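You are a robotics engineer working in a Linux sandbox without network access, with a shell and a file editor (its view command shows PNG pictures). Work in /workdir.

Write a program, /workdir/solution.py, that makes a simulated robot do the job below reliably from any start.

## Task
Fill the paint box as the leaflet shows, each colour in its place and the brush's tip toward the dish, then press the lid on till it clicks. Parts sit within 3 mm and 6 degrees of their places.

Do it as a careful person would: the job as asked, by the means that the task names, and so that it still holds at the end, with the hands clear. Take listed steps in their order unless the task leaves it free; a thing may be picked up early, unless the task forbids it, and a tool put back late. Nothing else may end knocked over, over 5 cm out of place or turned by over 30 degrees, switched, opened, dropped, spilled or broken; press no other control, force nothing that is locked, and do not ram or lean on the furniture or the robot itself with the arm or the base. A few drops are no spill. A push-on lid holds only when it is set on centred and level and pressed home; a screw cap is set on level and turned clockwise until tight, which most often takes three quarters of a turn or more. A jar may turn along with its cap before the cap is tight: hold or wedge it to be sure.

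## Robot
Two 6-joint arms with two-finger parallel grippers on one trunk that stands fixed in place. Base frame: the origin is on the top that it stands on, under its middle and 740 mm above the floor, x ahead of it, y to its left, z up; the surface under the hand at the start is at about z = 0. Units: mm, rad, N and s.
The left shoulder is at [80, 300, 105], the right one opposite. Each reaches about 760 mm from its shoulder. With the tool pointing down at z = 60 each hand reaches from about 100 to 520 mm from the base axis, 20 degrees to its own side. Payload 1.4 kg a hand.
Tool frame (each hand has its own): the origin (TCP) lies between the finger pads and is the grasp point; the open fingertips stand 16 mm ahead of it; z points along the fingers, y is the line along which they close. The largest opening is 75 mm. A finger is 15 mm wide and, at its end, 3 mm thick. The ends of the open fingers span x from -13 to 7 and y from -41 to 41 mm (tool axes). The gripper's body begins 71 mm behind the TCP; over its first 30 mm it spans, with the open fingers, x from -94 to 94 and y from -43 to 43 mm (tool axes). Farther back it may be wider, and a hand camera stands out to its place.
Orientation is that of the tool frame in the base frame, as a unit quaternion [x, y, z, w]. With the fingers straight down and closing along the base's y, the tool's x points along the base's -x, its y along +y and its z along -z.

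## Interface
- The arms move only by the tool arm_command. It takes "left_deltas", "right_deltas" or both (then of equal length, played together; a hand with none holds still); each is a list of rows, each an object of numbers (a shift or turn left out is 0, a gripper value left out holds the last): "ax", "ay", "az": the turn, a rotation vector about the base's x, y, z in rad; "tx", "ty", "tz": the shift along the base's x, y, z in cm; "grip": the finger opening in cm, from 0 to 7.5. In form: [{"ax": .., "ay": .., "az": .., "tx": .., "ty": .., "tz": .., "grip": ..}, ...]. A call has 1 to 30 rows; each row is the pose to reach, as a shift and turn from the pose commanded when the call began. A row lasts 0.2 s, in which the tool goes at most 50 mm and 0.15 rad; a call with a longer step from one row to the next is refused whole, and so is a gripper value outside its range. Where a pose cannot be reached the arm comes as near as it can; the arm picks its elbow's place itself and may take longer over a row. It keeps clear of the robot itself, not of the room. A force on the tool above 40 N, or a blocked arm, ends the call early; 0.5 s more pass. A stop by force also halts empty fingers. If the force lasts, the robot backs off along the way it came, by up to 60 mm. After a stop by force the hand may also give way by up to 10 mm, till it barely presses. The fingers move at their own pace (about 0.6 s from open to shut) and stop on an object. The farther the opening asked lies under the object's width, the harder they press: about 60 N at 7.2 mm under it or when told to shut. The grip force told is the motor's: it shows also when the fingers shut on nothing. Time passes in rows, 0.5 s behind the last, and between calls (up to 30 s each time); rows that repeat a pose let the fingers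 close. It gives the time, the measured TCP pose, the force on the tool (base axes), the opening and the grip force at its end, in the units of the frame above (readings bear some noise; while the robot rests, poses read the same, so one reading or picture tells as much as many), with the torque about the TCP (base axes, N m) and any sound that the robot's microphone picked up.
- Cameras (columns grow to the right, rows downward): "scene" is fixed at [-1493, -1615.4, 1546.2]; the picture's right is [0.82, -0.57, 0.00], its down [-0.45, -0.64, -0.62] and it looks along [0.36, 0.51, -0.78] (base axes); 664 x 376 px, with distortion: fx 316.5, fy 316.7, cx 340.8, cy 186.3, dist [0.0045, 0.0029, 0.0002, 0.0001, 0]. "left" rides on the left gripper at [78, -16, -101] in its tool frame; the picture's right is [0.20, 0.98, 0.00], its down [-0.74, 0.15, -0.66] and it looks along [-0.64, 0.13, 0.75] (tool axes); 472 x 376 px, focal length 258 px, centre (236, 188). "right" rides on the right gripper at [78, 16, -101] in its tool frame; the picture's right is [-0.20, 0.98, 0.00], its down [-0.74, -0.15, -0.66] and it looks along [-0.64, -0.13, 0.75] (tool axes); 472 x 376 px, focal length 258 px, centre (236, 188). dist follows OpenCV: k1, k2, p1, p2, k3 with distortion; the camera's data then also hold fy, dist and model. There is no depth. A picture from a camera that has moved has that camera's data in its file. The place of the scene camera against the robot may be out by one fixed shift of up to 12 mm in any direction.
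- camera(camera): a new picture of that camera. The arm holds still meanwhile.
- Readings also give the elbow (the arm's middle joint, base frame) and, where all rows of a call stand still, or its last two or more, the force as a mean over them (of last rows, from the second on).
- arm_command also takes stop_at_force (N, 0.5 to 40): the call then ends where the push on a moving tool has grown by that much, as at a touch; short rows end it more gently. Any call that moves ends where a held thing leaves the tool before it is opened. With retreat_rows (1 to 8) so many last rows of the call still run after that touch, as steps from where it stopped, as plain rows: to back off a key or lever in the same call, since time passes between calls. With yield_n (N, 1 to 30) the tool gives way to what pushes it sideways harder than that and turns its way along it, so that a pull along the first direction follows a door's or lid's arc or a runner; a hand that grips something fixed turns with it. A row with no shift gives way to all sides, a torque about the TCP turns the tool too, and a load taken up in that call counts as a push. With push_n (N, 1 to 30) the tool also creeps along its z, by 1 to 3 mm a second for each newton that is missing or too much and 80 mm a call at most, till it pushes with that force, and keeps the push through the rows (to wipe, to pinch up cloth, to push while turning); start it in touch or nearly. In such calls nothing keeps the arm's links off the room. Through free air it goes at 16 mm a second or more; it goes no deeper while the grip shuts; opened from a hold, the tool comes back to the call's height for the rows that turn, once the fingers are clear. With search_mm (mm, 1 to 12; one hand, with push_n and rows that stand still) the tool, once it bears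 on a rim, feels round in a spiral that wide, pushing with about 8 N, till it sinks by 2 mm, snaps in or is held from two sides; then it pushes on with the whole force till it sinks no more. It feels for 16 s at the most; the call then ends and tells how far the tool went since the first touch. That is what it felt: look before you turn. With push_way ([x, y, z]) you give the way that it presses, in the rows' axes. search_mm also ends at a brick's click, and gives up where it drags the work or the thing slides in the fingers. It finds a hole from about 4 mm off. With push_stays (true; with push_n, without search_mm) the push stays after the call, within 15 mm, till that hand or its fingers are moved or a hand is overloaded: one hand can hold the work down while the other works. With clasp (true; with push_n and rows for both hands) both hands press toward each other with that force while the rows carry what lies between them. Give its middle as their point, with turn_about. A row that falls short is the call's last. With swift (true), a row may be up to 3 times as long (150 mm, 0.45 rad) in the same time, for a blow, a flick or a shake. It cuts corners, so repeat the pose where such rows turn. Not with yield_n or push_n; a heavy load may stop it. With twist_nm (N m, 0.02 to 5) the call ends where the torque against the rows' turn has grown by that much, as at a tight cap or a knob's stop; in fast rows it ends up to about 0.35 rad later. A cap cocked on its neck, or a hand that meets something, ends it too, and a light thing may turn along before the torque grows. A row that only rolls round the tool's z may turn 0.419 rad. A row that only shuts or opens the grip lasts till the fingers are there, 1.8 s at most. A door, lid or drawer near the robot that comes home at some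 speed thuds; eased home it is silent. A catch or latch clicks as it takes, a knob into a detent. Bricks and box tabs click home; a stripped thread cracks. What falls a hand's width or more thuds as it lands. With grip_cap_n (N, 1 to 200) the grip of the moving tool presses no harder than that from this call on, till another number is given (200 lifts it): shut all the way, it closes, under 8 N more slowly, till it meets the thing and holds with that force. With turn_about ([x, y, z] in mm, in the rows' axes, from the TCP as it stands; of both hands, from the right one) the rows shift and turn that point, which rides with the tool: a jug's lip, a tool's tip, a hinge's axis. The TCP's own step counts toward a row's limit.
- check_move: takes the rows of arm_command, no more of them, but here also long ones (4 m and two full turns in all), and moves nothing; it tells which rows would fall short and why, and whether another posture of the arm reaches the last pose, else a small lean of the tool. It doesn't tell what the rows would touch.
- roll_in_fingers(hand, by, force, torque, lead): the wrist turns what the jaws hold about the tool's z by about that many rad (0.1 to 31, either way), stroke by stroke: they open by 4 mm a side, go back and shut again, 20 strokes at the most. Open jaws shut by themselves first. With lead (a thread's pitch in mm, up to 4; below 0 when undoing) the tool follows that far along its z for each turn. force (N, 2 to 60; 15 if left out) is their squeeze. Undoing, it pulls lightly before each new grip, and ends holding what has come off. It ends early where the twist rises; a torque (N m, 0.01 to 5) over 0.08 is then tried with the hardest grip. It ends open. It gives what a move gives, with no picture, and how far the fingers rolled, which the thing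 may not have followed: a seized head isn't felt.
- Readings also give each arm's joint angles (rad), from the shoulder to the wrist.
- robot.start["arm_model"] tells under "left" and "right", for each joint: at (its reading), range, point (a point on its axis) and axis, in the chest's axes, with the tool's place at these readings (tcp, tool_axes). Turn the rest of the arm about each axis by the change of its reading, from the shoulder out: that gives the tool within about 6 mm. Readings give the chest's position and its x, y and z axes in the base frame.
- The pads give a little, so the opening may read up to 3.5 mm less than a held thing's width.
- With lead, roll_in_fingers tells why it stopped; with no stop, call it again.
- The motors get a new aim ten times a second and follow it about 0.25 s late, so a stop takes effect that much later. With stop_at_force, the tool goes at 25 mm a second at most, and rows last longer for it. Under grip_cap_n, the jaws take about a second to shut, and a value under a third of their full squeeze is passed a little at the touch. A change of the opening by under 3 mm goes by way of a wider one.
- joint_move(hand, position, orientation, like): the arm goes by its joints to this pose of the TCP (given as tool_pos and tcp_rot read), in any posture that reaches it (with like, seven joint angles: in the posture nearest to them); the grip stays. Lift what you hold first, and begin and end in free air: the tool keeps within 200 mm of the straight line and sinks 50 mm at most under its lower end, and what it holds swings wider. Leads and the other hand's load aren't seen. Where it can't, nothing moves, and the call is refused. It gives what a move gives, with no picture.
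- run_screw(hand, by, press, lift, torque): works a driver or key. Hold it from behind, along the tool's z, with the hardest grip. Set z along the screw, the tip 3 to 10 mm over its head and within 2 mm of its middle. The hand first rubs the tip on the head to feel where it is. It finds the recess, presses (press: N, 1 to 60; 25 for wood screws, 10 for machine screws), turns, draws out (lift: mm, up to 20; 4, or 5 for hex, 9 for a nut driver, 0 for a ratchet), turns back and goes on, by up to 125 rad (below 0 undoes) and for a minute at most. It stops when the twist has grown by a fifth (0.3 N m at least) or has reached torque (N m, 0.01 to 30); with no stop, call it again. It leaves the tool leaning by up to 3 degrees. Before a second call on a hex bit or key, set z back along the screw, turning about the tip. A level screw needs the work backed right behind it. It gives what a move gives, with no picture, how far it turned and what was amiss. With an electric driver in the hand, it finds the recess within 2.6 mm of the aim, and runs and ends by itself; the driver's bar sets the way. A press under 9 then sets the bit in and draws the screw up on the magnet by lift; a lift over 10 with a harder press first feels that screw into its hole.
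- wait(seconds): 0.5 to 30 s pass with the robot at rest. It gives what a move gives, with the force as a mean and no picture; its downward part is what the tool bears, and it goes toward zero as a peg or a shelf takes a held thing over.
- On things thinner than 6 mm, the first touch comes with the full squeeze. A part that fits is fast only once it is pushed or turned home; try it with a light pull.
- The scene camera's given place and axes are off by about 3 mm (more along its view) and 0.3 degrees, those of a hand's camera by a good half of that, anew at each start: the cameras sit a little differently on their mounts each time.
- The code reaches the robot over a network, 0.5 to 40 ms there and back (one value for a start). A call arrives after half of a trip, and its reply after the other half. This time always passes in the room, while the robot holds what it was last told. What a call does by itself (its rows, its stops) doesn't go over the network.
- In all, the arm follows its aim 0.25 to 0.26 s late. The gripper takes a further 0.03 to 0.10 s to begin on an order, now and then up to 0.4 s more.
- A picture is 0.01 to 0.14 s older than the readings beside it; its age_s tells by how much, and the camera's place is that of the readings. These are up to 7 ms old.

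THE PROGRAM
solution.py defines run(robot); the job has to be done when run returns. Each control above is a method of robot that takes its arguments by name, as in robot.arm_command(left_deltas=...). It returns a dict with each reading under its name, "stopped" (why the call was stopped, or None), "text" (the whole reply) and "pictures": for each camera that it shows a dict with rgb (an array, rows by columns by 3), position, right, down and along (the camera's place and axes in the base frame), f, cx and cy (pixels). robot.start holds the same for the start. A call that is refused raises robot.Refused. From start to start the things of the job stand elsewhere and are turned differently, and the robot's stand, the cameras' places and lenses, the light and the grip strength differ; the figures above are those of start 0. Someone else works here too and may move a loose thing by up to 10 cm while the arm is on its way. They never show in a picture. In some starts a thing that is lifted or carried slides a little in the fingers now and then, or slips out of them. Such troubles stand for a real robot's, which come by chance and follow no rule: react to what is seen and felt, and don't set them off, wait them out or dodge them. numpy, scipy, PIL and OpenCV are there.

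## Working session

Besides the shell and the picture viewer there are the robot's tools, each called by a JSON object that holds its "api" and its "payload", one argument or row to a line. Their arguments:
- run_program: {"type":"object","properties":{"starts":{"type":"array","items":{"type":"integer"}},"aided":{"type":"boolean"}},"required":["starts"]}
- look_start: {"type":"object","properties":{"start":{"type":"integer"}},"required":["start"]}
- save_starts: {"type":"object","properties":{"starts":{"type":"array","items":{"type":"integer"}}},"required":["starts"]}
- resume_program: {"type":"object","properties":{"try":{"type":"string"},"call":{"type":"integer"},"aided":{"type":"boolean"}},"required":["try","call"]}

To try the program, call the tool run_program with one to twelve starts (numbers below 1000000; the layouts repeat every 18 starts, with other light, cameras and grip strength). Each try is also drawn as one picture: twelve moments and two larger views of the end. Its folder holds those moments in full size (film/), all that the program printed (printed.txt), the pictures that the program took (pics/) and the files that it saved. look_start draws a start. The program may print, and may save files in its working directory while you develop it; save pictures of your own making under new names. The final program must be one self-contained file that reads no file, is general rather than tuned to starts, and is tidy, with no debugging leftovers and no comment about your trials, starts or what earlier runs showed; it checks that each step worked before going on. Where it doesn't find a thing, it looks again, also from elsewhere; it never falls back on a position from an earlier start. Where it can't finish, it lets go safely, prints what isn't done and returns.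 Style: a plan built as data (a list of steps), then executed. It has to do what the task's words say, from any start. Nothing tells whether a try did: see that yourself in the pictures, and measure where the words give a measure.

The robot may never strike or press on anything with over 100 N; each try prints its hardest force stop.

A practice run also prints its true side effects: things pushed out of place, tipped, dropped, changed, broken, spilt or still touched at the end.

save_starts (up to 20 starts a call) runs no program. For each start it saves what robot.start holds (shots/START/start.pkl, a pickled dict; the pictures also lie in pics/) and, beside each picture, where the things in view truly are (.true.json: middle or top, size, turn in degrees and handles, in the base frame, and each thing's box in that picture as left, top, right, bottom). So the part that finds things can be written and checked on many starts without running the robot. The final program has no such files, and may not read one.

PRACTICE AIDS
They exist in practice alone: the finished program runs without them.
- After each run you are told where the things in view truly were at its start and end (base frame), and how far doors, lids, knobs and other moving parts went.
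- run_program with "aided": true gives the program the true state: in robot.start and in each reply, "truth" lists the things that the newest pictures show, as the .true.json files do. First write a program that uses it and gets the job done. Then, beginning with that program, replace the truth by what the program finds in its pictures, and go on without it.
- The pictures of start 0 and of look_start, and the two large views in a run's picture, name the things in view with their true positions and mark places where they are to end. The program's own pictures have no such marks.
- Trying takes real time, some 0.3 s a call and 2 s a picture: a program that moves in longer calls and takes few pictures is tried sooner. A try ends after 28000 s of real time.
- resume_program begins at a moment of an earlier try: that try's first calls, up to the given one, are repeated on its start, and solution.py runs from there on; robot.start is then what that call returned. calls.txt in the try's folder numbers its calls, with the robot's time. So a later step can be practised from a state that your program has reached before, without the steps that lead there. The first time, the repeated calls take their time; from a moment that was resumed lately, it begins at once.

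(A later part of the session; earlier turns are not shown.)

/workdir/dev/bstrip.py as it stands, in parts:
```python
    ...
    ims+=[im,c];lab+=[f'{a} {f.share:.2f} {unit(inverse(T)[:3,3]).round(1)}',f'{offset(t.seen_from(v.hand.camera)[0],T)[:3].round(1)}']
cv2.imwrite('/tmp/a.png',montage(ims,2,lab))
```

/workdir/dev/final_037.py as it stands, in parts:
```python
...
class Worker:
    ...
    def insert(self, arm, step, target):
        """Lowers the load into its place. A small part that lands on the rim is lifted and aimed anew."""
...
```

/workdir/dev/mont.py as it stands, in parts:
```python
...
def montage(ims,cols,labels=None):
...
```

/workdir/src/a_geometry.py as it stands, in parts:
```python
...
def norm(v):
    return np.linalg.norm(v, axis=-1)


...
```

{"api": "run_program", "payload": {
  "starts": [1014,1015,1016,1017,1018,1019,1020,1021]
}}

```text
start 1014: the program ran to its end; ended at 1279 s after 1037 calls; force stops 0; side effects: none; picture: runs/037_start1014/film.png
truly, at the start (base frame, mm): paint box middle [294.0, 145.0, 5.0], turned -90.0 degrees; pan rail middle [371.0, 151.0, 4.0], turned -94.0 degrees; yellow paint pan middle [330.0, 517.0, 6.0], turned 106.0 degrees; red paint pan middle [349.0, 290.0, 6.0], turned 91.0 degrees; blue paint pan middle [130.0, 385.0, 6.0], turned 22.0 degrees; black paint pan middle [322.0, 404.0, 10.0], turned -20.0 degrees; mixing dish middle [462.0, -62.0, 6.0], turned -5.0 degrees; paint brush middle [487.0, 368.0, 13.0], turned -105.0 degrees; paint box lid middle [456.0, 103.0, 10.0], turned -88.0 degrees; grey paint pan middle [326.0, 340.0, 10.0], turned -83.0 degrees; brush rest middle [493.0, 390.0, 6.0], turned -105.0 degrees; paint pan tray middle [299.0, 390.0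, 6.0], turned -90.0 degrees; paint pan tray middle [299.0, -100.0, 6.0], turned -90.0 degrees; paint box leaflet middle [637.0, 27.0, 133.0], turned -85.0 degrees
truly, at the end (base frame, mm): paint box middle [286.0, 150.0, 5.0], turned -90.0 degrees; paint box lid middle [286.0, 150.0, 15.0], turned -90.0 degrees; paint pan tray middle [299.0, 390.0, 6.0], turned -90.0 degrees; grey paint pan middle [326.0, 340.0, 10.0], turned -83.0 degrees; brush rest middle [493.0, 390.0, 6.0], turned -105.0 degrees; paint pan tray middle [299.0, -100.0, 6.0], turned -90.0 degrees
The paint box is filled and its lid has clicked shut.

start 1015: the program ran to its end; ended at 1098 s after 898 calls; force stops 0; side effects: none; picture: runs/037_start1015/film.png
truly, at the start (base frame, mm): paint box middle [192.0, 187.0, 5.0], turned -177.0 degrees; pan rail middle [396.0, 153.0, 4.0], turned -94.0 degrees; yellow paint pan middle [345.0, 235.0, 6.0], turned 179.0 degrees; blue paint pan middle [325.0, 418.0, 6.0], turned -2.0 degrees; teal paint pan middle [589.0, 383.0, 6.0], turned -135.0 degrees; green paint pan middle [462.0, -100.0, 6.0], turned -53.0 degrees; mixing dish middle [425.0, -195.0, 6.0], turned -177.0 degrees; paint brush middle [422.0, 407.0, 13.0], turned -89.0 degrees; paint box lid middle [461.0, 119.0, 10.0], turned -91.0 degrees; brush rest middle [421.0, 429.0, 6.0], turned -89.0 degrees; paint pan tray middle [244.0, 413.0, 6.0], turned -82.0 degrees; paint pan tray middle [299.0, -100.0, 6.0], turned -90.0 degrees; paint box leaflet middle [622.0, 111.0, 133.0], turned -85.0 degrees
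truly, at the end (base frame, mm): paint box middle [189.0, 161.0, 5.0], turned -169.0 degrees; paint box lid middle [189.0, 161.0, 15.0], turned 11.0 degrees; paint pan tray middle [244.0, 413.0, 6.0], turned -82.0 degrees; brush rest middle [421.0, 429.0, 6.0], turned -89.0 degrees; paint pan tray middle [299.0, -100.0, 6.0], turned -90.0 degrees
The paint box is filled and its lid has clicked shut.

start 1016: the program ran to its end; ended at 985 s after 784 calls; force stops 0; side effects: none; picture: runs/037_start1016/film.png
truly, at the start (base frame, mm): paint box middle [320.0, 125.0, 5.0], turned -88.0 degrees; pan rail middle [218.0, 102.0, 4.0], turned 87.0 degrees; black paint pan middle [462.0, 321.0, 6.0], turned -175.0 degrees; paint brush middle [404.0, 380.0, 13.0], turned -88.0 degrees; paint box lid middle [462.0, 148.0, 10.0], turned 91.0 degrees; brush rest middle [403.0, 402.0, 6.0], turned -88.0 degrees; paint pan tray middle [259.0, 398.0, 6.0], turned -100.0 degrees; paint pan tray middle [259.0, -133.0, 6.0], turned -82.0 degrees; paint box leaflet middle [645.0, 136.0, 133.0], turned -92.0 degrees
truly, at the end (base frame, mm): paint box middle [318.0, 127.0, 5.0], turned -88.0 degrees; paint box lid middle [318.0, 127.0, 15.0], turned 92.0 degrees; paint pan tray middle [259.0, 398.0, 6.0], turned -100.0 degrees; brush rest middle [403.0, 402.0, 6.0], turned -88.0 degrees; paint pan tray middle [259.0, -133.0, 6.0], turned -82.0 degrees
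The paint box is filled and its lid has clicked shut.

start 1017: the program ran to its end; ended at 938 s after 779 calls; force stops 0; side effects: none; picture: runs/037_start1017/film.png
truly, at the start (base frame, mm): paint box middle [204.0, 119.0, 5.0], turned -35.0 degrees; pan rail middle [386.0, 180.0, 4.0], turned -86.0 degrees; blue paint pan middle [479.0, 468.0, 6.0], turned 8.0 degrees; brown paint pan middle [481.0, -152.0, 6.0], turned 32.0 degrees; mixing dish middle [465.0, -32.0, 6.0], turned 74.0 degrees; paint brush middle [416.0, 373.0, 13.0], turned -104.0 degrees; paint box lid middle [467.0, 148.0, 10.0], turned -93.0 degrees; grey paint pan middle [326.0, 340.0, 10.0], turned -83.0 degrees; brush rest middle [422.0, 394.0, 6.0], turned -104.0 degrees; paint pan tray middle [299.0, 390.0, 6.0], turned -90.0 degrees; paint pan tray middle [341.0, -118.0, 6.0], turned -86.0 degrees; paint box leaflet middle [634.0, 176.0, 133.0], turned -91.0 degrees
truly, at the end (base frame, mm): paint box middle [187.0, 119.0, 5.0], turned -34.0 degrees; paint box lid middle [187.0, 119.0, 15.0], turned 146.0 degrees; paint pan tray middle [299.0, 390.0, 6.0], turned -90.0 degrees; brush rest middle [422.0, 394.0, 6.0], turned -104.0 degrees; paint pan tray middle [341.0, -118.0, 6.0], turned -86.0 degrees
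The paint box is filled and its lid has clicked shut.

start 1018: the program ran to its end; ended at 966 s after 791 calls; force stops 0; side effects: none; picture: runs/037_start1018/film.png
truly, at the start (base frame, mm): paint box middle [199.0, 104.0, 5.0], turned -89.0 degrees; pan rail middle [273.0, 97.0, 4.0], turned -90.0 degrees; paint brush middle [306.0, 304.0, 13.0], turned -95.0 degrees; paint box lid middle [384.0, 96.0, 10.0], turned -96.0 degrees; paint pan tray middle [199.0, 340.0, 6.0], turned -90.0 degrees; paint box leaflet middle [543.0, 95.0, 133.0], turned -90.0 degrees; paint pan tray middle [199.0, -150.0, 6.0], turned -90.0 degrees
truly, at the end (base frame, mm): paint box lid middle [192.0, 111.0, 15.0], turned -89.0 degrees; paint pan tray middle [199.0, 340.0, 6.0], turned -90.0 degrees; brush rest middle [307.0, 326.0, 6.0], turned -95.0 degrees; paint pan tray middle [199.0, -150.0, 6.0], turned -90.0 degrees
The paint box is filled and its lid has clicked shut.

start 1019: the program ran to its end; ended at 976 s after 807 calls; force stops 0; side effects: none; picture: runs/037_start1019/film.png
truly, at the start (base frame, mm): paint box middle [200.0, 37.0, 5.0], turned 161.0 degrees; pan rail middle [373.0, 119.0, 4.0], turned -93.0 degrees; yellow paint pan middle [493.0, 257.0, 6.0], turned 128.0 degrees; orange paint pan middle [429.0, -171.0, 6.0], turned -101.0 degrees; red paint pan middle [386.0, 377.0, 6.0], turned 99.0 degrees; pink paint pan middle [485.0, -141.0, 6.0], turned -76.0 degrees; black paint pan middle [505.0, 184.0, 6.0], turned 95.0 degrees; paint brush middle [447.0, 316.0, 13.0], turned -83.0 degrees; paint box lid middle [443.0, 98.0, 10.0], turned -88.0 degrees; brush rest middle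 [444.0, 338.0, 6.0], turned -83.0 degrees; paint pan tray middle [299.0, -150.0, 6.0], turned -90.0 degrees; paint pan tray middle [222.0, 371.0, 6.0], turned -64.0 degrees; paint box leaflet middle [650.0, 112.0, 133.0], turned -91.0 degrees
truly, at the end (base frame, mm): paint box lid middle [197.0, 40.0, 15.0], turned -19.0 degrees; paint pan tray middle [222.0, 371.0, 6.0], turned -64.0 degrees; brush rest middle [446.0, 338.0, 6.0], turned -83.0 degrees; paint pan tray middle [299.0, -150.0, 6.0], turned -90.0 degrees
The paint box is filled and its lid has clicked shut.

start 1020: the program ran to its end; ended at 1072 s after 875 calls; force stops 0; side effects: none; picture: runs/037_start1020/film.png
truly, at the start (base frame, mm): paint box middle [244.0, 245.0, 5.0], turned -90.0 degrees; pan rail middle [348.0, 259.0, 4.0], turned -98.0 degrees; black paint pan middle [333.0, 440.0, 6.0], turned 105.0 degrees; paint brush middle [435.0, 451.0, 13.0], turned -83.0 degrees; paint box lid middle [425.0, 216.0, 10.0], turned -90.0 degrees; paint box leaflet middle [589.0, 237.0, 133.0], turned -90.0 degrees; brush rest middle [433.0, 473.0, 6.0], turned -83.0 degrees; paint pan tray middle [249.0, 490.0, 6.0], turned -90.0 degrees; paint pan tray middle [249.0, 0.0, 6.0], turned -90.0 degrees
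truly, at the end (base frame, mm): paint box middle [244.0, 279.0, 5.0], turned -88.0 degrees; paint box lid middle [244.0, 279.0, 15.0], turned 92.0 degrees; grey paint pan middle [276.0, 440.0, 10.0], turned -83.0 degrees; paint pan tray middle [249.0, 490.0, 6.0], turned -90.0 degrees; brush rest middle [433.0, 473.0, 6.0], turned -83.0 degrees; paint pan tray middle [246.0, 3.0, 6.0], turned -91.0 degrees; paint box leaflet middle [589.0, 237.0, 133.0], turned -90.0 degrees
The paint box is filled and its lid has clicked shut.

start 1021: the program ran to its end; ended at 1083 s after 911 calls; force stops 0; side effects: none; picture: runs/037_start1021/film.png
truly, at the start (base frame, mm): paint box middle [254.0, 160.0, 5.0], turned -75.0 degrees; pan rail middle [379.0, 160.0, 4.0], turned -90.0 degrees; red paint pan middle [381.0, 429.0, 6.0], turned 39.0 degrees; blue paint pan middle [376.0, 389.0, 6.0], turned -179.0 degrees; black paint pan middle [479.0, 365.0, 6.0], turned -56.0 degrees; mixing dish middle [556.0, -85.0, 6.0], turned 85.0 degrees; paint brush middle [427.0, 382.0, 13.0], turned -98.0 degrees; paint box lid middle [459.0, 145.0, 10.0], turned -90.0 degrees; grey paint pan middle [326.0, 340.0, 10.0], turned -83.0 degrees; brush rest middle [430.0, 404.0, 6.0], turned -98.0 degrees; paint pan tray middle [299.0, 390.0, 6.0], turned -90.0 degrees; paint box leaflet middle [607.0, 188.0, 133.0], turned -89.0 degrees; paint pan tray middle [338.0, -104.0, 6.0], turned -107.0 degrees
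truly, at the end (base frame, mm): paint box middle [244.0, 167.0, 5.0], turned -75.0 degrees; paint box lid middle [244.0, 167.0, 15.0], turned 105.0 degrees; paint pan tray middle [299.0, 390.0, 6.0], turned -90.0 degrees; brush rest middle [430.0, 404.0, 6.0], turned -98.0 degrees; paint pan tray middle [338.0, -104.0, 6.0], turned -107.0 degrees
The paint box is filled and its lid has clicked shut.
```

```bash
cd /workdir && cat > dev/filled.py <<'E'
# filled.py NNN [starts] : the last pictures of the filled, open box of each try, straightened along the row of pans
import sys,glob,cv2,numpy as np
def blobs(im):
    f=im.astype(np.float32);h=cv2.cvtColor(im,cv2.COLOR_BGR2HSV);H,S,V=h[...,0].astype(int)*2,h[...,1],h[...,2];out={}
    for n,(a,b,s) in dict(y=(40,62,120),p=(255,300,55),b=(200,240,80),g=(85,150,70)).items():
        k,l,st,c=cv2.connectedComponentsWithStats(cv2.erode(((H>=a)&(H<=b)&(S>s)&(V>60)).astype(np.uint8),np.ones((3,3))))
        if k<2 or st[1:,4].max()<25: return None
        out[n]=c[1+st[1:,4].argmax()]
    return out
rows=[]
for r in sorted(glob.glob(f'/workdir/runs/{sys.argv[1]}_*')):
    if sys.argv[2:] and r.split('start')[1] not in sys.argv[2:]: continue
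    F=sorted(glob.glob(r+'/pics/*.png'),key=lambda f:int(f.split('/')[-1].split('_')[0]));best=None
    for f in F[::-1][:45]:
        im=cv2.imread(f);b=blobs(im)
        if not b: continue
        u=(b['g']-b['y'])/7;s=np.linalg.norm(u)
        if s<14 or np.linalg.norm(b['y']+5*u-b['b'])>s or abs(u[1])>.45*s: continue
        best=f,im,b['y']+5.6*u,u;break
    if not best: print('none',r);continue
    f,im,c,u=best;k=60;A=np.array([[u[0],-u[1]],[u[1],u[0]]])/k*-np.sign(u[0]);M=np.c_[A,c-A@(480,125)]
    o=cv2.warpAffine(im,M,(960,270),flags=cv2.WARP_INVERSE_MAP|cv2.INTER_CUBIC);o=(255*(o/255)**.8).astype(np.uint8)
    cv2.putText(o,r.split('start')[1]+' '+f.split('/')[-1][:-4],(4,18),0,.6,(0,0,255),2);rows.append(o)
rows+=[rows[0]*0]*(len(rows)%2)
cv2.imwrite('/tmp/a.png',np.vstack([np.hstack(rows[i:i+2]) for i in range(0,len(rows),2)]))
E
python3 dev/filled.py 037
```

```text
(no output)
```

View /tmp/a.png

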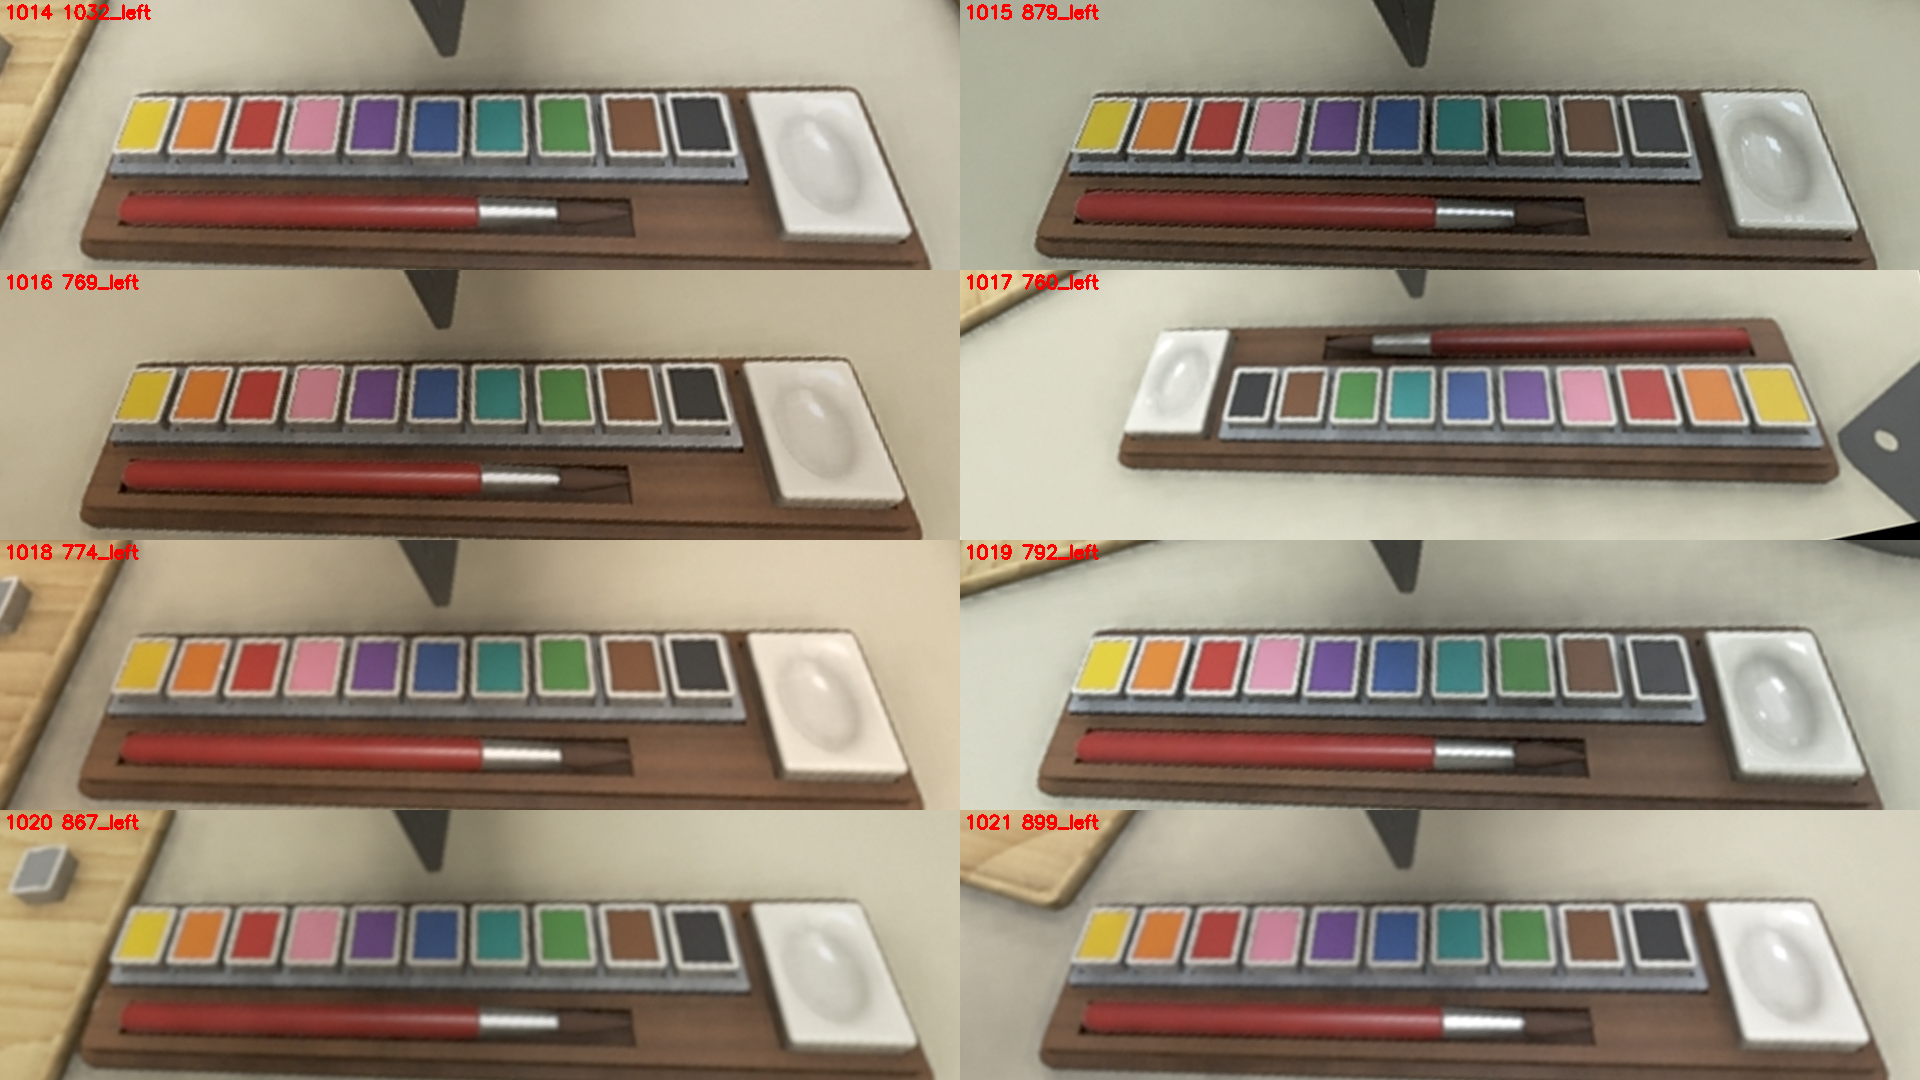

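{"api": "run_program", "payload": {
  "starts": [1022,1023,1024,1025,1026,1027,1028,1029,1030,1031]
}}

```text
start 1022: the program ran to its end; ended at 1127 s after 923 calls; force stops 0; side effects: none; picture: runs/038_start1022/film.png
truly, at the start (base frame, mm): paint box middle [290.0, 30.0, 5.0], turned -89.0 degrees; pan rail middle [376.0, 41.0, 4.0], turned -93.0 degrees; yellow paint pan middle [478.0, 202.0, 6.0], turned 164.0 degrees; orange paint pan middle [362.0, -230.0, 6.0], turned -141.0 degrees; green paint pan middle [396.0, -146.0, 6.0], turned -66.0 degrees; brown paint pan middle [342.0, -364.0, 6.0], turned -95.0 degrees; black paint pan middle [362.0, 214.0, 6.0], turned 162.0 degrees; mixing dish middle [457.0, -174.0, 6.0], turned -147.0 degrees; paint brush middle [443.0, 306.0, 13.0], turned -87.0 degrees; paint box lid middle [456.0, 43.0, 10.0], turned -87.0 degrees; brush rest middle [442.0, 328.0, 6.0], turned -87.0 degrees; paint pan tray middle [284.0, 288.0, 6.0], turned -62.0 degrees; paint pan tray middle [277.0, -223.0, 6.0], turned -83.0 degrees; paint box leaflet middle [618.0, 59.0, 133.0], turned -87.0 degrees
truly, at the end (base frame, mm): paint box lid middle [289.0, 32.0, 15.0], turned -89.0 degrees; paint pan tray middle [283.0, 287.0, 6.0], turned -62.0 degrees; paint pan tray middle [277.0, -223.0, 6.0], turned -83.0 degrees; brush rest middle [442.0, 328.0, 6.0], turned -87.0 degrees
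The paint box is filled and its lid has clicked shut.

start 1023: the program ran to its end; ended at 1291 s after 1093 calls; force stops 0; side effects: none; picture: runs/038_start1023/film.png
truly, at the start (base frame, mm): paint box middle [310.0, 226.0, 5.0], turned -88.0 degrees; pan rail middle [379.0, 260.0, 4.0], turned -90.0 degrees; blue paint pan middle [406.0, 350.0, 6.0], turned 160.0 degrees; teal paint pan middle [424.0, 523.0, 6.0], turned 173.0 degrees; black paint pan middle [177.0, 600.0, 6.0], turned -166.0 degrees; mixing dish middle [462.0, -57.0, 6.0], turned 157.0 degrees; paint brush middle [473.0, 410.0, 13.0], turned -82.0 degrees; paint box lid middle [450.0, 185.0, 10.0], turned -97.0 degrees; brush rest middle [470.0, 432.0, 6.0], turned -82.0 degrees; paint box leaflet middle [617.0, 198.0, 133.0], turned -89.0 degrees; grey paint pan middle [226.0, 457.0, 10.0], turned -68.0 degrees; paint pan tray middle [187.0, 499.0, 6.0], turned -75.0 degrees; paint pan tray middle [272.0, -26.0, 6.0], turned -71.0 degrees
truly, at the end (base frame, mm): paint box middle [304.0, 227.0, 5.0], turned -88.0 degrees; pan rail middle [311.0, 245.0, 10.0], turned -88.0 degrees; black paint pan middle [157.0, 653.0, 6.0], turned -167.0 degrees; mixing dish middle [462.0, -57.0, 6.0], turned 157.0 degrees; paint brush middle [473.0, 410.0, 13.0], turned -82.0 degrees; paint box lid middle [450.0, 185.0, 10.0], turned -97.0 degrees; grey paint pan middle [198.0, 508.0, 10.0], turned -116.0 degrees; paint pan tray middle [166.0, 556.0, 6.0], turned -77.0 degrees; paint pan tray middle [272.0, -26.0, 6.0], turned -71.0 degrees
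Stopped, as the black is not between the fingers. Not done: put in black, put in brush, put in dish, review box, put in lid, press home lid.

start 1024: the program ran to its end; ended at 991 s after 796 calls; force stops 0; side effects: none; picture: runs/038_start1024/film.png
truly, at the start (base frame, mm): paint box middle [307.0, 52.0, 5.0], turned -87.0 degrees; pan rail middle [379.0, 60.0, 4.0], turned -90.0 degrees; orange paint pan middle [493.0, -185.0, 6.0], turned -21.0 degrees; purple paint pan middle [443.0, -118.0, 6.0], turned -63.0 degrees; blue paint pan middle [420.0, 410.0, 6.0], turned -71.0 degrees; green paint pan middle [432.0, -199.0, 6.0], turned 36.0 degrees; black paint pan middle [386.0, 228.0, 6.0], turned -154.0 degrees; mixing dish middle [141.0, -28.0, 6.0], turned -137.0 degrees; paint brush middle [457.0, 259.0, 13.0], turned -122.0 degrees; paint box lid middle [436.0, 50.0, 10.0], turned -90.0 degrees; brush rest middle [468.0, 278.0, 6.0], turned -122.0 degrees; paint pan tray middle [299.0, 290.0, 6.0], turned -90.0 degrees; paint pan tray middle [299.0, -200.0, 6.0], turned -90.0 degrees; paint box leaflet middle [637.0, 25.0, 133.0], turned -90.0 degrees
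truly, at the end (base frame, mm): paint box lid middle [306.0, 54.0, 15.0], turned -87.0 degrees; paint pan tray middle [299.0, 290.0, 6.0], turned -90.0 degrees; paint pan tray middle [299.0, -200.0, 6.0], turned -90.0 degrees
The paint box is filled and its lid has clicked shut.

start 1025: the program ran to its end; ended at 1114 s after 916 calls; force stops 0; side effects: none; picture: runs/038_start1025/film.png
truly, at the start (base frame, mm): paint box middle [294.0, 145.0, 5.0], turned -90.0 degrees; pan rail middle [363.0, 136.0, 4.0], turned -91.0 degrees; blue paint pan middle [398.0, 272.0, 6.0], turned -155.0 degrees; teal paint pan middle [512.0, 154.0, 6.0], turned -99.0 degrees; green paint pan middle [436.0, -116.0, 6.0], turned 75.0 degrees; mixing dish middle [182.0, 194.0, 6.0], turned 177.0 degrees; paint brush middle [442.0, 380.0, 13.0], turned -102.0 degrees; paint box lid middle [459.0, 145.0, 10.0], turned -90.0 degrees; grey paint pan middle [326.0, 340.0, 10.0], turned -83.0 degrees; brush rest middle [446.0, 401.0, 6.0], turned -102.0 degrees; paint pan tray middle [299.0, 390.0, 6.0], turned -90.0 degrees; paint pan tray middle [294.0, -129.0, 6.0], turned -86.0 degrees; paint box leaflet middle [637.0, 114.0, 133.0], turned -91.0 degrees
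truly, at the end (base frame, mm): paint box middle [300.0, 97.0, 5.0], turned -88.0 degrees; paint box lid middle [300.0, 97.0, 15.0], turned 92.0 degrees; paint pan tray middle [299.0, 390.0, 6.0], turned -90.0 degrees; brush rest middle [446.0, 401.0, 6.0], turned -102.0 degrees; paint pan tray middle [294.0, -129.0, 6.0], turned -86.0 degrees
The paint box is filled and its lid has clicked shut.

start 1026: the program ran to its end; ended at 1150 s after 913 calls; force stops 0; side effects: none; picture: runs/038_start1026/film.png
truly, at the start (base frame, mm): paint box middle [194.0, 157.0, 5.0], turned 171.0 degrees; pan rail middle [373.0, 118.0, 4.0], turned -79.0 degrees; brown paint pan middle [404.0, -136.0, 6.0], turned -139.0 degrees; black paint pan middle [565.0, 306.0, 6.0], turned -53.0 degrees; mixing dish middle [433.0, -52.0, 6.0], turned -105.0 degrees; paint brush middle [423.0, 347.0, 13.0], turned -84.0 degrees; paint box lid middle [455.0, 120.0, 10.0], turned -87.0 degrees; grey paint pan middle [326.0, 340.0, 10.0], turned -83.0 degrees; brush rest middle [421.0, 369.0, 6.0], turned -84.0 degrees; paint pan tray middle [299.0, 390.0, 6.0], turned -90.0 degrees; paint pan tray middle [200.0, -96.0, 6.0], turned -90.0 degrees; paint box leaflet middle [607.0, 33.0, 133.0], turned -91.0 degrees
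truly, at the end (base frame, mm): paint box middle [167.0, 139.0, 5.0], turned 180.0 degrees; paint box lid middle [167.0, 139.0, 15.0], turned 0.0 degrees; paint pan tray middle [299.0, 390.0, 6.0], turned -90.0 degrees; paint pan tray middle [200.0, -96.0, 6.0], turned -90.0 degrees
The paint box is filled and its lid has clicked shut.

start 1027: the program ran to its end; ended at 865 s after 728 calls; force stops 0; side effects: none; picture: runs/038_start1027/film.png
truly, at the start (base frame, mm): paint box middle [262.0, 144.0, 5.0], turned -83.0 degrees; pan rail middle [372.0, 140.0, 4.0], turned -89.0 degrees; red paint pan middle [324.0, 376.0, 10.0], turned 173.0 degrees; blue paint pan middle [411.0, 316.0, 6.0], turned 104.0 degrees; teal paint pan middle [383.0, 273.0, 6.0], turned -64.0 degrees; brown paint pan middle [432.0, 133.0, 6.0], turned -34.0 degrees; black paint pan middle [463.0, 510.0, 6.0], turned 86.0 degrees; paint brush middle [472.0, 362.0, 13.0], turned -89.0 degrees; paint box lid middle [497.0, 99.0, 10.0], turned -87.0 degrees; brush rest middle [472.0, 384.0, 6.0], turned -89.0 degrees; paint pan tray middle [277.0, 378.0, 6.0], turned -90.0 degrees; paint pan tray middle [299.0, -100.0, 6.0], turned -90.0 degrees; paint box leaflet middle [643.0, 145.0, 133.0], turned -90.0 degrees
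truly, at the end (base frame, mm): paint box lid middle [263.0, 155.0, 15.0], turned -84.0 degrees; paint pan tray middle [277.0, 378.0, 6.0], turned -90.0 degrees; paint pan tray middle [299.0, -100.0, 6.0], turned -90.0 degrees
The paint box is filled and its lid has clicked shut.

start 1028: the program ran to its end; ended at 1416 s after 1148 calls; force stops 0; side effects: none; picture: runs/038_start1028/film.png
truly, at the start (base frame, mm): paint box middle [234.0, 186.0, 5.0], turned 6.0 degrees; pan rail middle [500.0, 357.0, 4.0], turned -89.0 degrees; mixing dish middle [380.0, 107.0, 6.0], turned -72.0 degrees; paint brush middle [421.0, 332.0, 13.0], turned -90.0 degrees; paint box lid middle [468.0, 88.0, 10.0], turned 80.0 degrees; brush rest middle [421.0, 354.0, 6.0], turned -90.0 degrees; grey paint pan middle [326.0, 340.0, 10.0], turned -83.0 degrees; paint pan tray middle [299.0, 390.0, 6.0], turned -90.0 degrees; paint pan tray middle [299.0, -100.0, 6.0], turned -90.0 degrees; paint box leaflet middle [634.0, 92.0, 133.0], turned -91.0 degrees
truly, at the end (base frame, mm): paint box lid middle [229.0, 183.0, 15.0], turned -173.0 degrees; paint pan tray middle [299.0, 390.0, 6.0], turned -90.0 degrees; grey paint pan middle [326.0, 340.0, 10.0], turned -83.0 degrees; brush rest middle [420.0, 354.0, 6.0], turned -90.0 degrees; paint pan tray middle [299.0, -100.0, 6.0], turned -90.0 degrees
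The paint box is filled and its lid has clicked shut.

start 1029: the program ran to its end; ended at 1051 s after 885 calls; force stops 0; side effects: none; picture: runs/038_start1029/film.png
truly, at the start (base frame, mm): paint box middle [241.0, 189.0, 5.0], turned 85.0 degrees; pan rail middle [334.0, 154.0, 4.0], turned -91.0 degrees; yellow paint pan middle [456.0, 289.0, 6.0], turned -26.0 degrees; red paint pan middle [394.0, 481.0, 6.0], turned -48.0 degrees; mixing dish middle [377.0, -73.0, 6.0], turned 123.0 degrees; paint brush middle [393.0, 352.0, 13.0], turned -94.0 degrees; paint box lid middle [415.0, 107.0, 10.0], turned -87.0 degrees; brush rest middle [394.0, 374.0, 6.0], turned -94.0 degrees; paint box leaflet middle [593.0, 195.0, 133.0], turned -90.0 degrees; paint pan tray middle [249.0, 440.0, 6.0], turned -90.0 degrees; paint pan tray middle [249.0, -50.0, 6.0], turned -90.0 degrees
truly, at the end (base frame, mm): paint box middle [237.0, 193.0, 5.0], turned 86.0 degrees; paint box lid middle [237.0, 193.0, 15.0], turned -94.0 degrees; grey paint pan middle [276.0, 390.0, 10.0], turned -83.0 degrees; paint pan tray middle [249.0, 440.0, 6.0], turned -90.0 degrees; brush rest middle [394.0, 374.0, 6.0], turned -94.0 degrees; paint pan tray middle [249.0, -50.0, 6.0], turned -90.0 degrees; paint box leaflet middle [593.0, 195.0, 133.0], turned -90.0 degrees
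The paint box is filled and its lid has clicked shut.

start 1030: the program ran to its end; ended at 1159 s after 937 calls; force stops 0; side effects: none; picture: runs/038_start1030/film.png
truly, at the start (base frame, mm): paint box middle [254.0, 74.0, 5.0], turned -90.0 degrees; pan rail middle [313.0, 132.0, 4.0], turned -90.0 degrees; yellow paint pan middle [413.0, 466.0, 6.0], turned 125.0 degrees; pink paint pan middle [465.0, 88.0, 6.0], turned 15.0 degrees; teal paint pan middle [385.0, 196.0, 6.0], turned 33.0 degrees; black paint pan middle [362.0, 343.0, 6.0], turned -80.0 degrees; paint brush middle [440.0, 263.0, 13.0], turned -102.0 degrees; paint box lid middle [396.0, 44.0, 10.0], turned 85.0 degrees; brush rest middle [444.0, 284.0, 6.0], turned -102.0 degrees; paint pan tray middle [249.0, 340.0, 6.0], turned -90.0 degrees; paint pan tray middle [262.0, -166.0, 6.0], turned -81.0 degrees; paint box leaflet middle [593.0, 92.0, 133.0], turned -89.0 degrees
truly, at the end (base frame, mm): paint box lid middle [253.0, 77.0, 15.0], turned 91.0 degrees; paint pan tray middle [249.0, 340.0, 6.0], turned -90.0 degrees; paint pan tray middle [262.0, -166.0, 6.0], turned -81.0 degrees
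The paint box is filled and its lid has clicked shut.

start 1031: the program ran to its end; ended at 948 s after 795 calls; force stops 0; side effects: none; picture: runs/038_start1031/film.png
truly, at the start (base frame, mm): paint box middle [294.0, 145.0, 5.0], turned -90.0 degrees; pan rail middle [381.0, 187.0, 4.0], turned -91.0 degrees; yellow paint pan middle [385.0, 511.0, 6.0], turned 148.0 degrees; purple paint pan middle [502.0, -104.0, 6.0], turned -95.0 degrees; black paint pan middle [427.0, 297.0, 6.0], turned 170.0 degrees; mixing dish middle [214.0, 123.0, 6.0], turned 155.0 degrees; paint brush middle [432.0, 400.0, 13.0], turned -75.0 degrees; paint box lid middle [466.0, 135.0, 10.0], turned -83.0 degrees; grey paint pan middle [326.0, 340.0, 10.0], turned -83.0 degrees; brush rest middle [426.0, 421.0, 6.0], turned -75.0 degrees; paint pan tray middle [299.0, 390.0, 6.0], turned -90.0 degrees; paint pan tray middle [299.0, -100.0, 6.0], turned -90.0 degrees; paint box leaflet middle [650.0, 256.0, 133.0], turned -91.0 degrees
truly, at the end (base frame, mm): paint box middle [288.0, 149.0, 5.0], turned -89.0 degrees; paint box lid middle [288.0, 149.0, 15.0], turned -89.0 degrees; paint pan tray middle [299.0, 390.0, 6.0], turned -90.0 degrees; grey paint pan middle [326.0, 340.0, 10.0], turned -83.0 degrees; brush rest middle [427.0, 421.0, 6.0], turned -75.0 degrees; paint pan tray middle [299.0, -100.0, 6.0], turned -90.0 degrees
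The paint box is filled and its lid has clicked shut.
```

```bash
cd /workdir
cat > /tmp/m.py <<'E'
import sys,glob,cv2,numpy as np
sys.path.insert(0,'/workdir/dev')
from mont import montage
r=sys.argv[1];F=sorted(glob.glob(f'/workdir/runs/{r}/pics/*.png'),key=lambda f:int(f.split('/')[-1].split('_')[0]))
a,b,s=map(int,sys.argv[2:5]);F=F[a:b or None:s]
ims=[cv2.imread(f)[::-1,::-1][90:330,96:376].copy() for f in F]
cv2.imwrite('/tmp/a.png',montage(ims,6,[f.split('/')[-1][:-4] for f in F]))
E
python3 /tmp/m.py 038_start1023 -84 -66 1; tail -130 runs/038_start1023/calls.txt | awk '{printf "%s", substr($4,2,1)}'
```

```text
ararrrrrrrrarrrrrhhhhhhrararrrrrrarrrrrhhhhhhrararrrrarrrrrhhhhhhrararrrrarrrrrhhhhhhrararrrrrrrrarrrrrhhhhhhrararrrrrrrarrrrrhrhr
```

View /tmp/a.png

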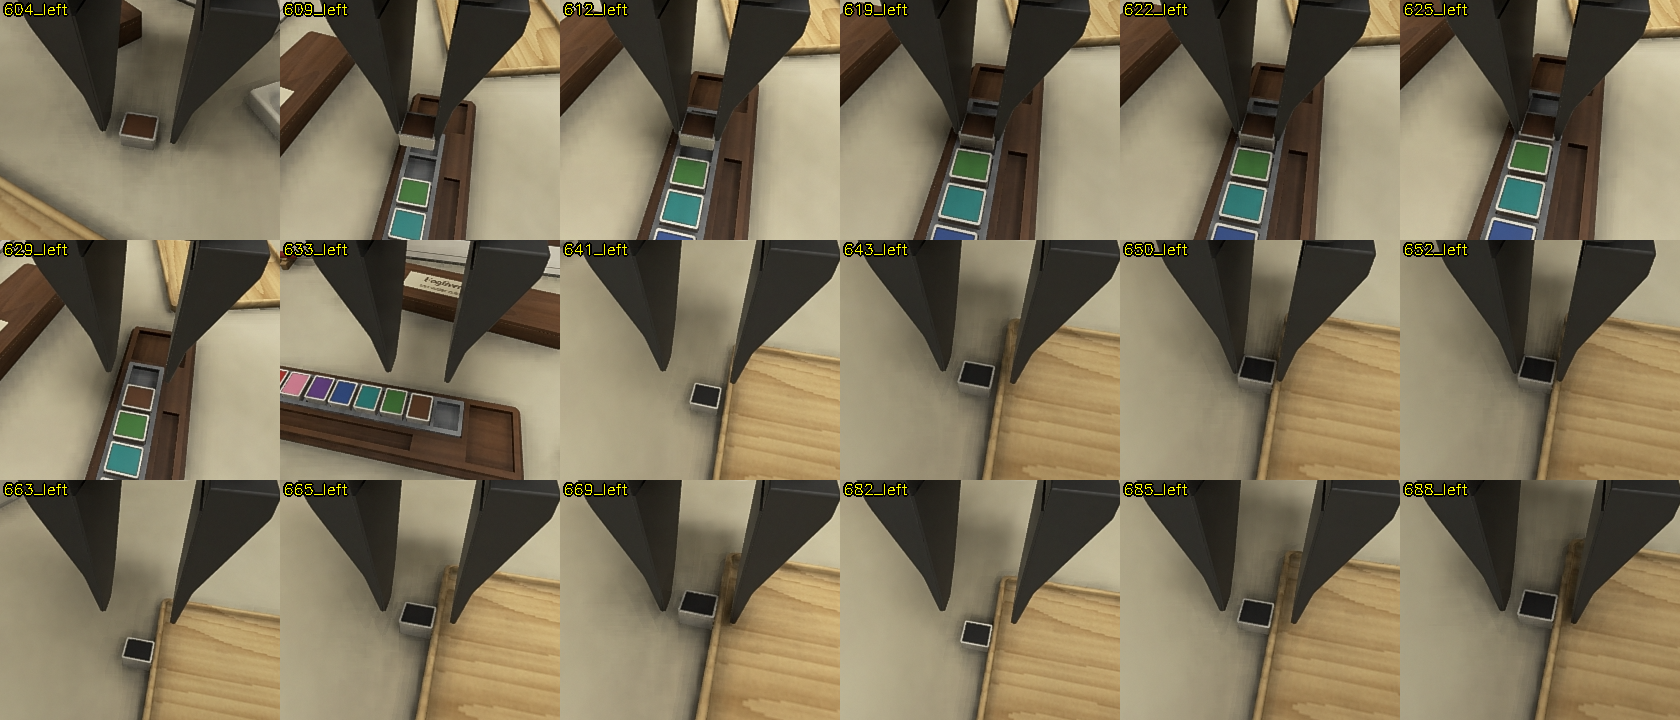

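```bash
cd /workdir && python3 dev/filled.py 038 && ls src dev && wc -l src/*.py solution.py
```

```text
none /workdir/runs/038_start1023
dev:
base0.py
base1.py
bel.py
bstrip.py
build.py
bview.py
cal0.pkl
cal0.py
cal1.py
cal2.py
cal3.py
calls.py
collect1.py
crop.py
data.py
downs.py
drag.py
dry.py
ed.py
filled.py
final_030.py
final_037.py
full.py
geo.pkl
geo.py
gtest.py
gtest2.py
hard.py
jm.py
kin.py
lag.py
lay.pkl
lib.py
meas.pkl
mont.py
moves.py
n.sh
probe2.py
railonly.py
rec.py
replay.py
res.py
scan.py
scanfit.py
scanfit2.py
scanfit3.py
scanfit4.py
short.py
show.py
stats.py
sum.sh
tbrush.py
tbz.py
tdepth.py
tfind.py
tn.py
tpick.py
tplan.py
tr.py
truthrun.pkl
truthrun.py
tsurvey.py
ttrack.py
v0.py

src:
a_geometry.py
b_shapes.py
c_belief.py
d_view.py
e_world.py
f_arm.py
g_planner.py
h_job.py
i_plan.py
    99 src/a_geometry.py
   122 src/b_shapes.py
   203 src/c_belief.py
   197 src/d_view.py
   321 src/e_world.py
   259 src/f_arm.py
   293 src/g_planner.py
   415 src/h_job.py
    45 src/i_plan.py
  1970 solution.py
  3924 total
```

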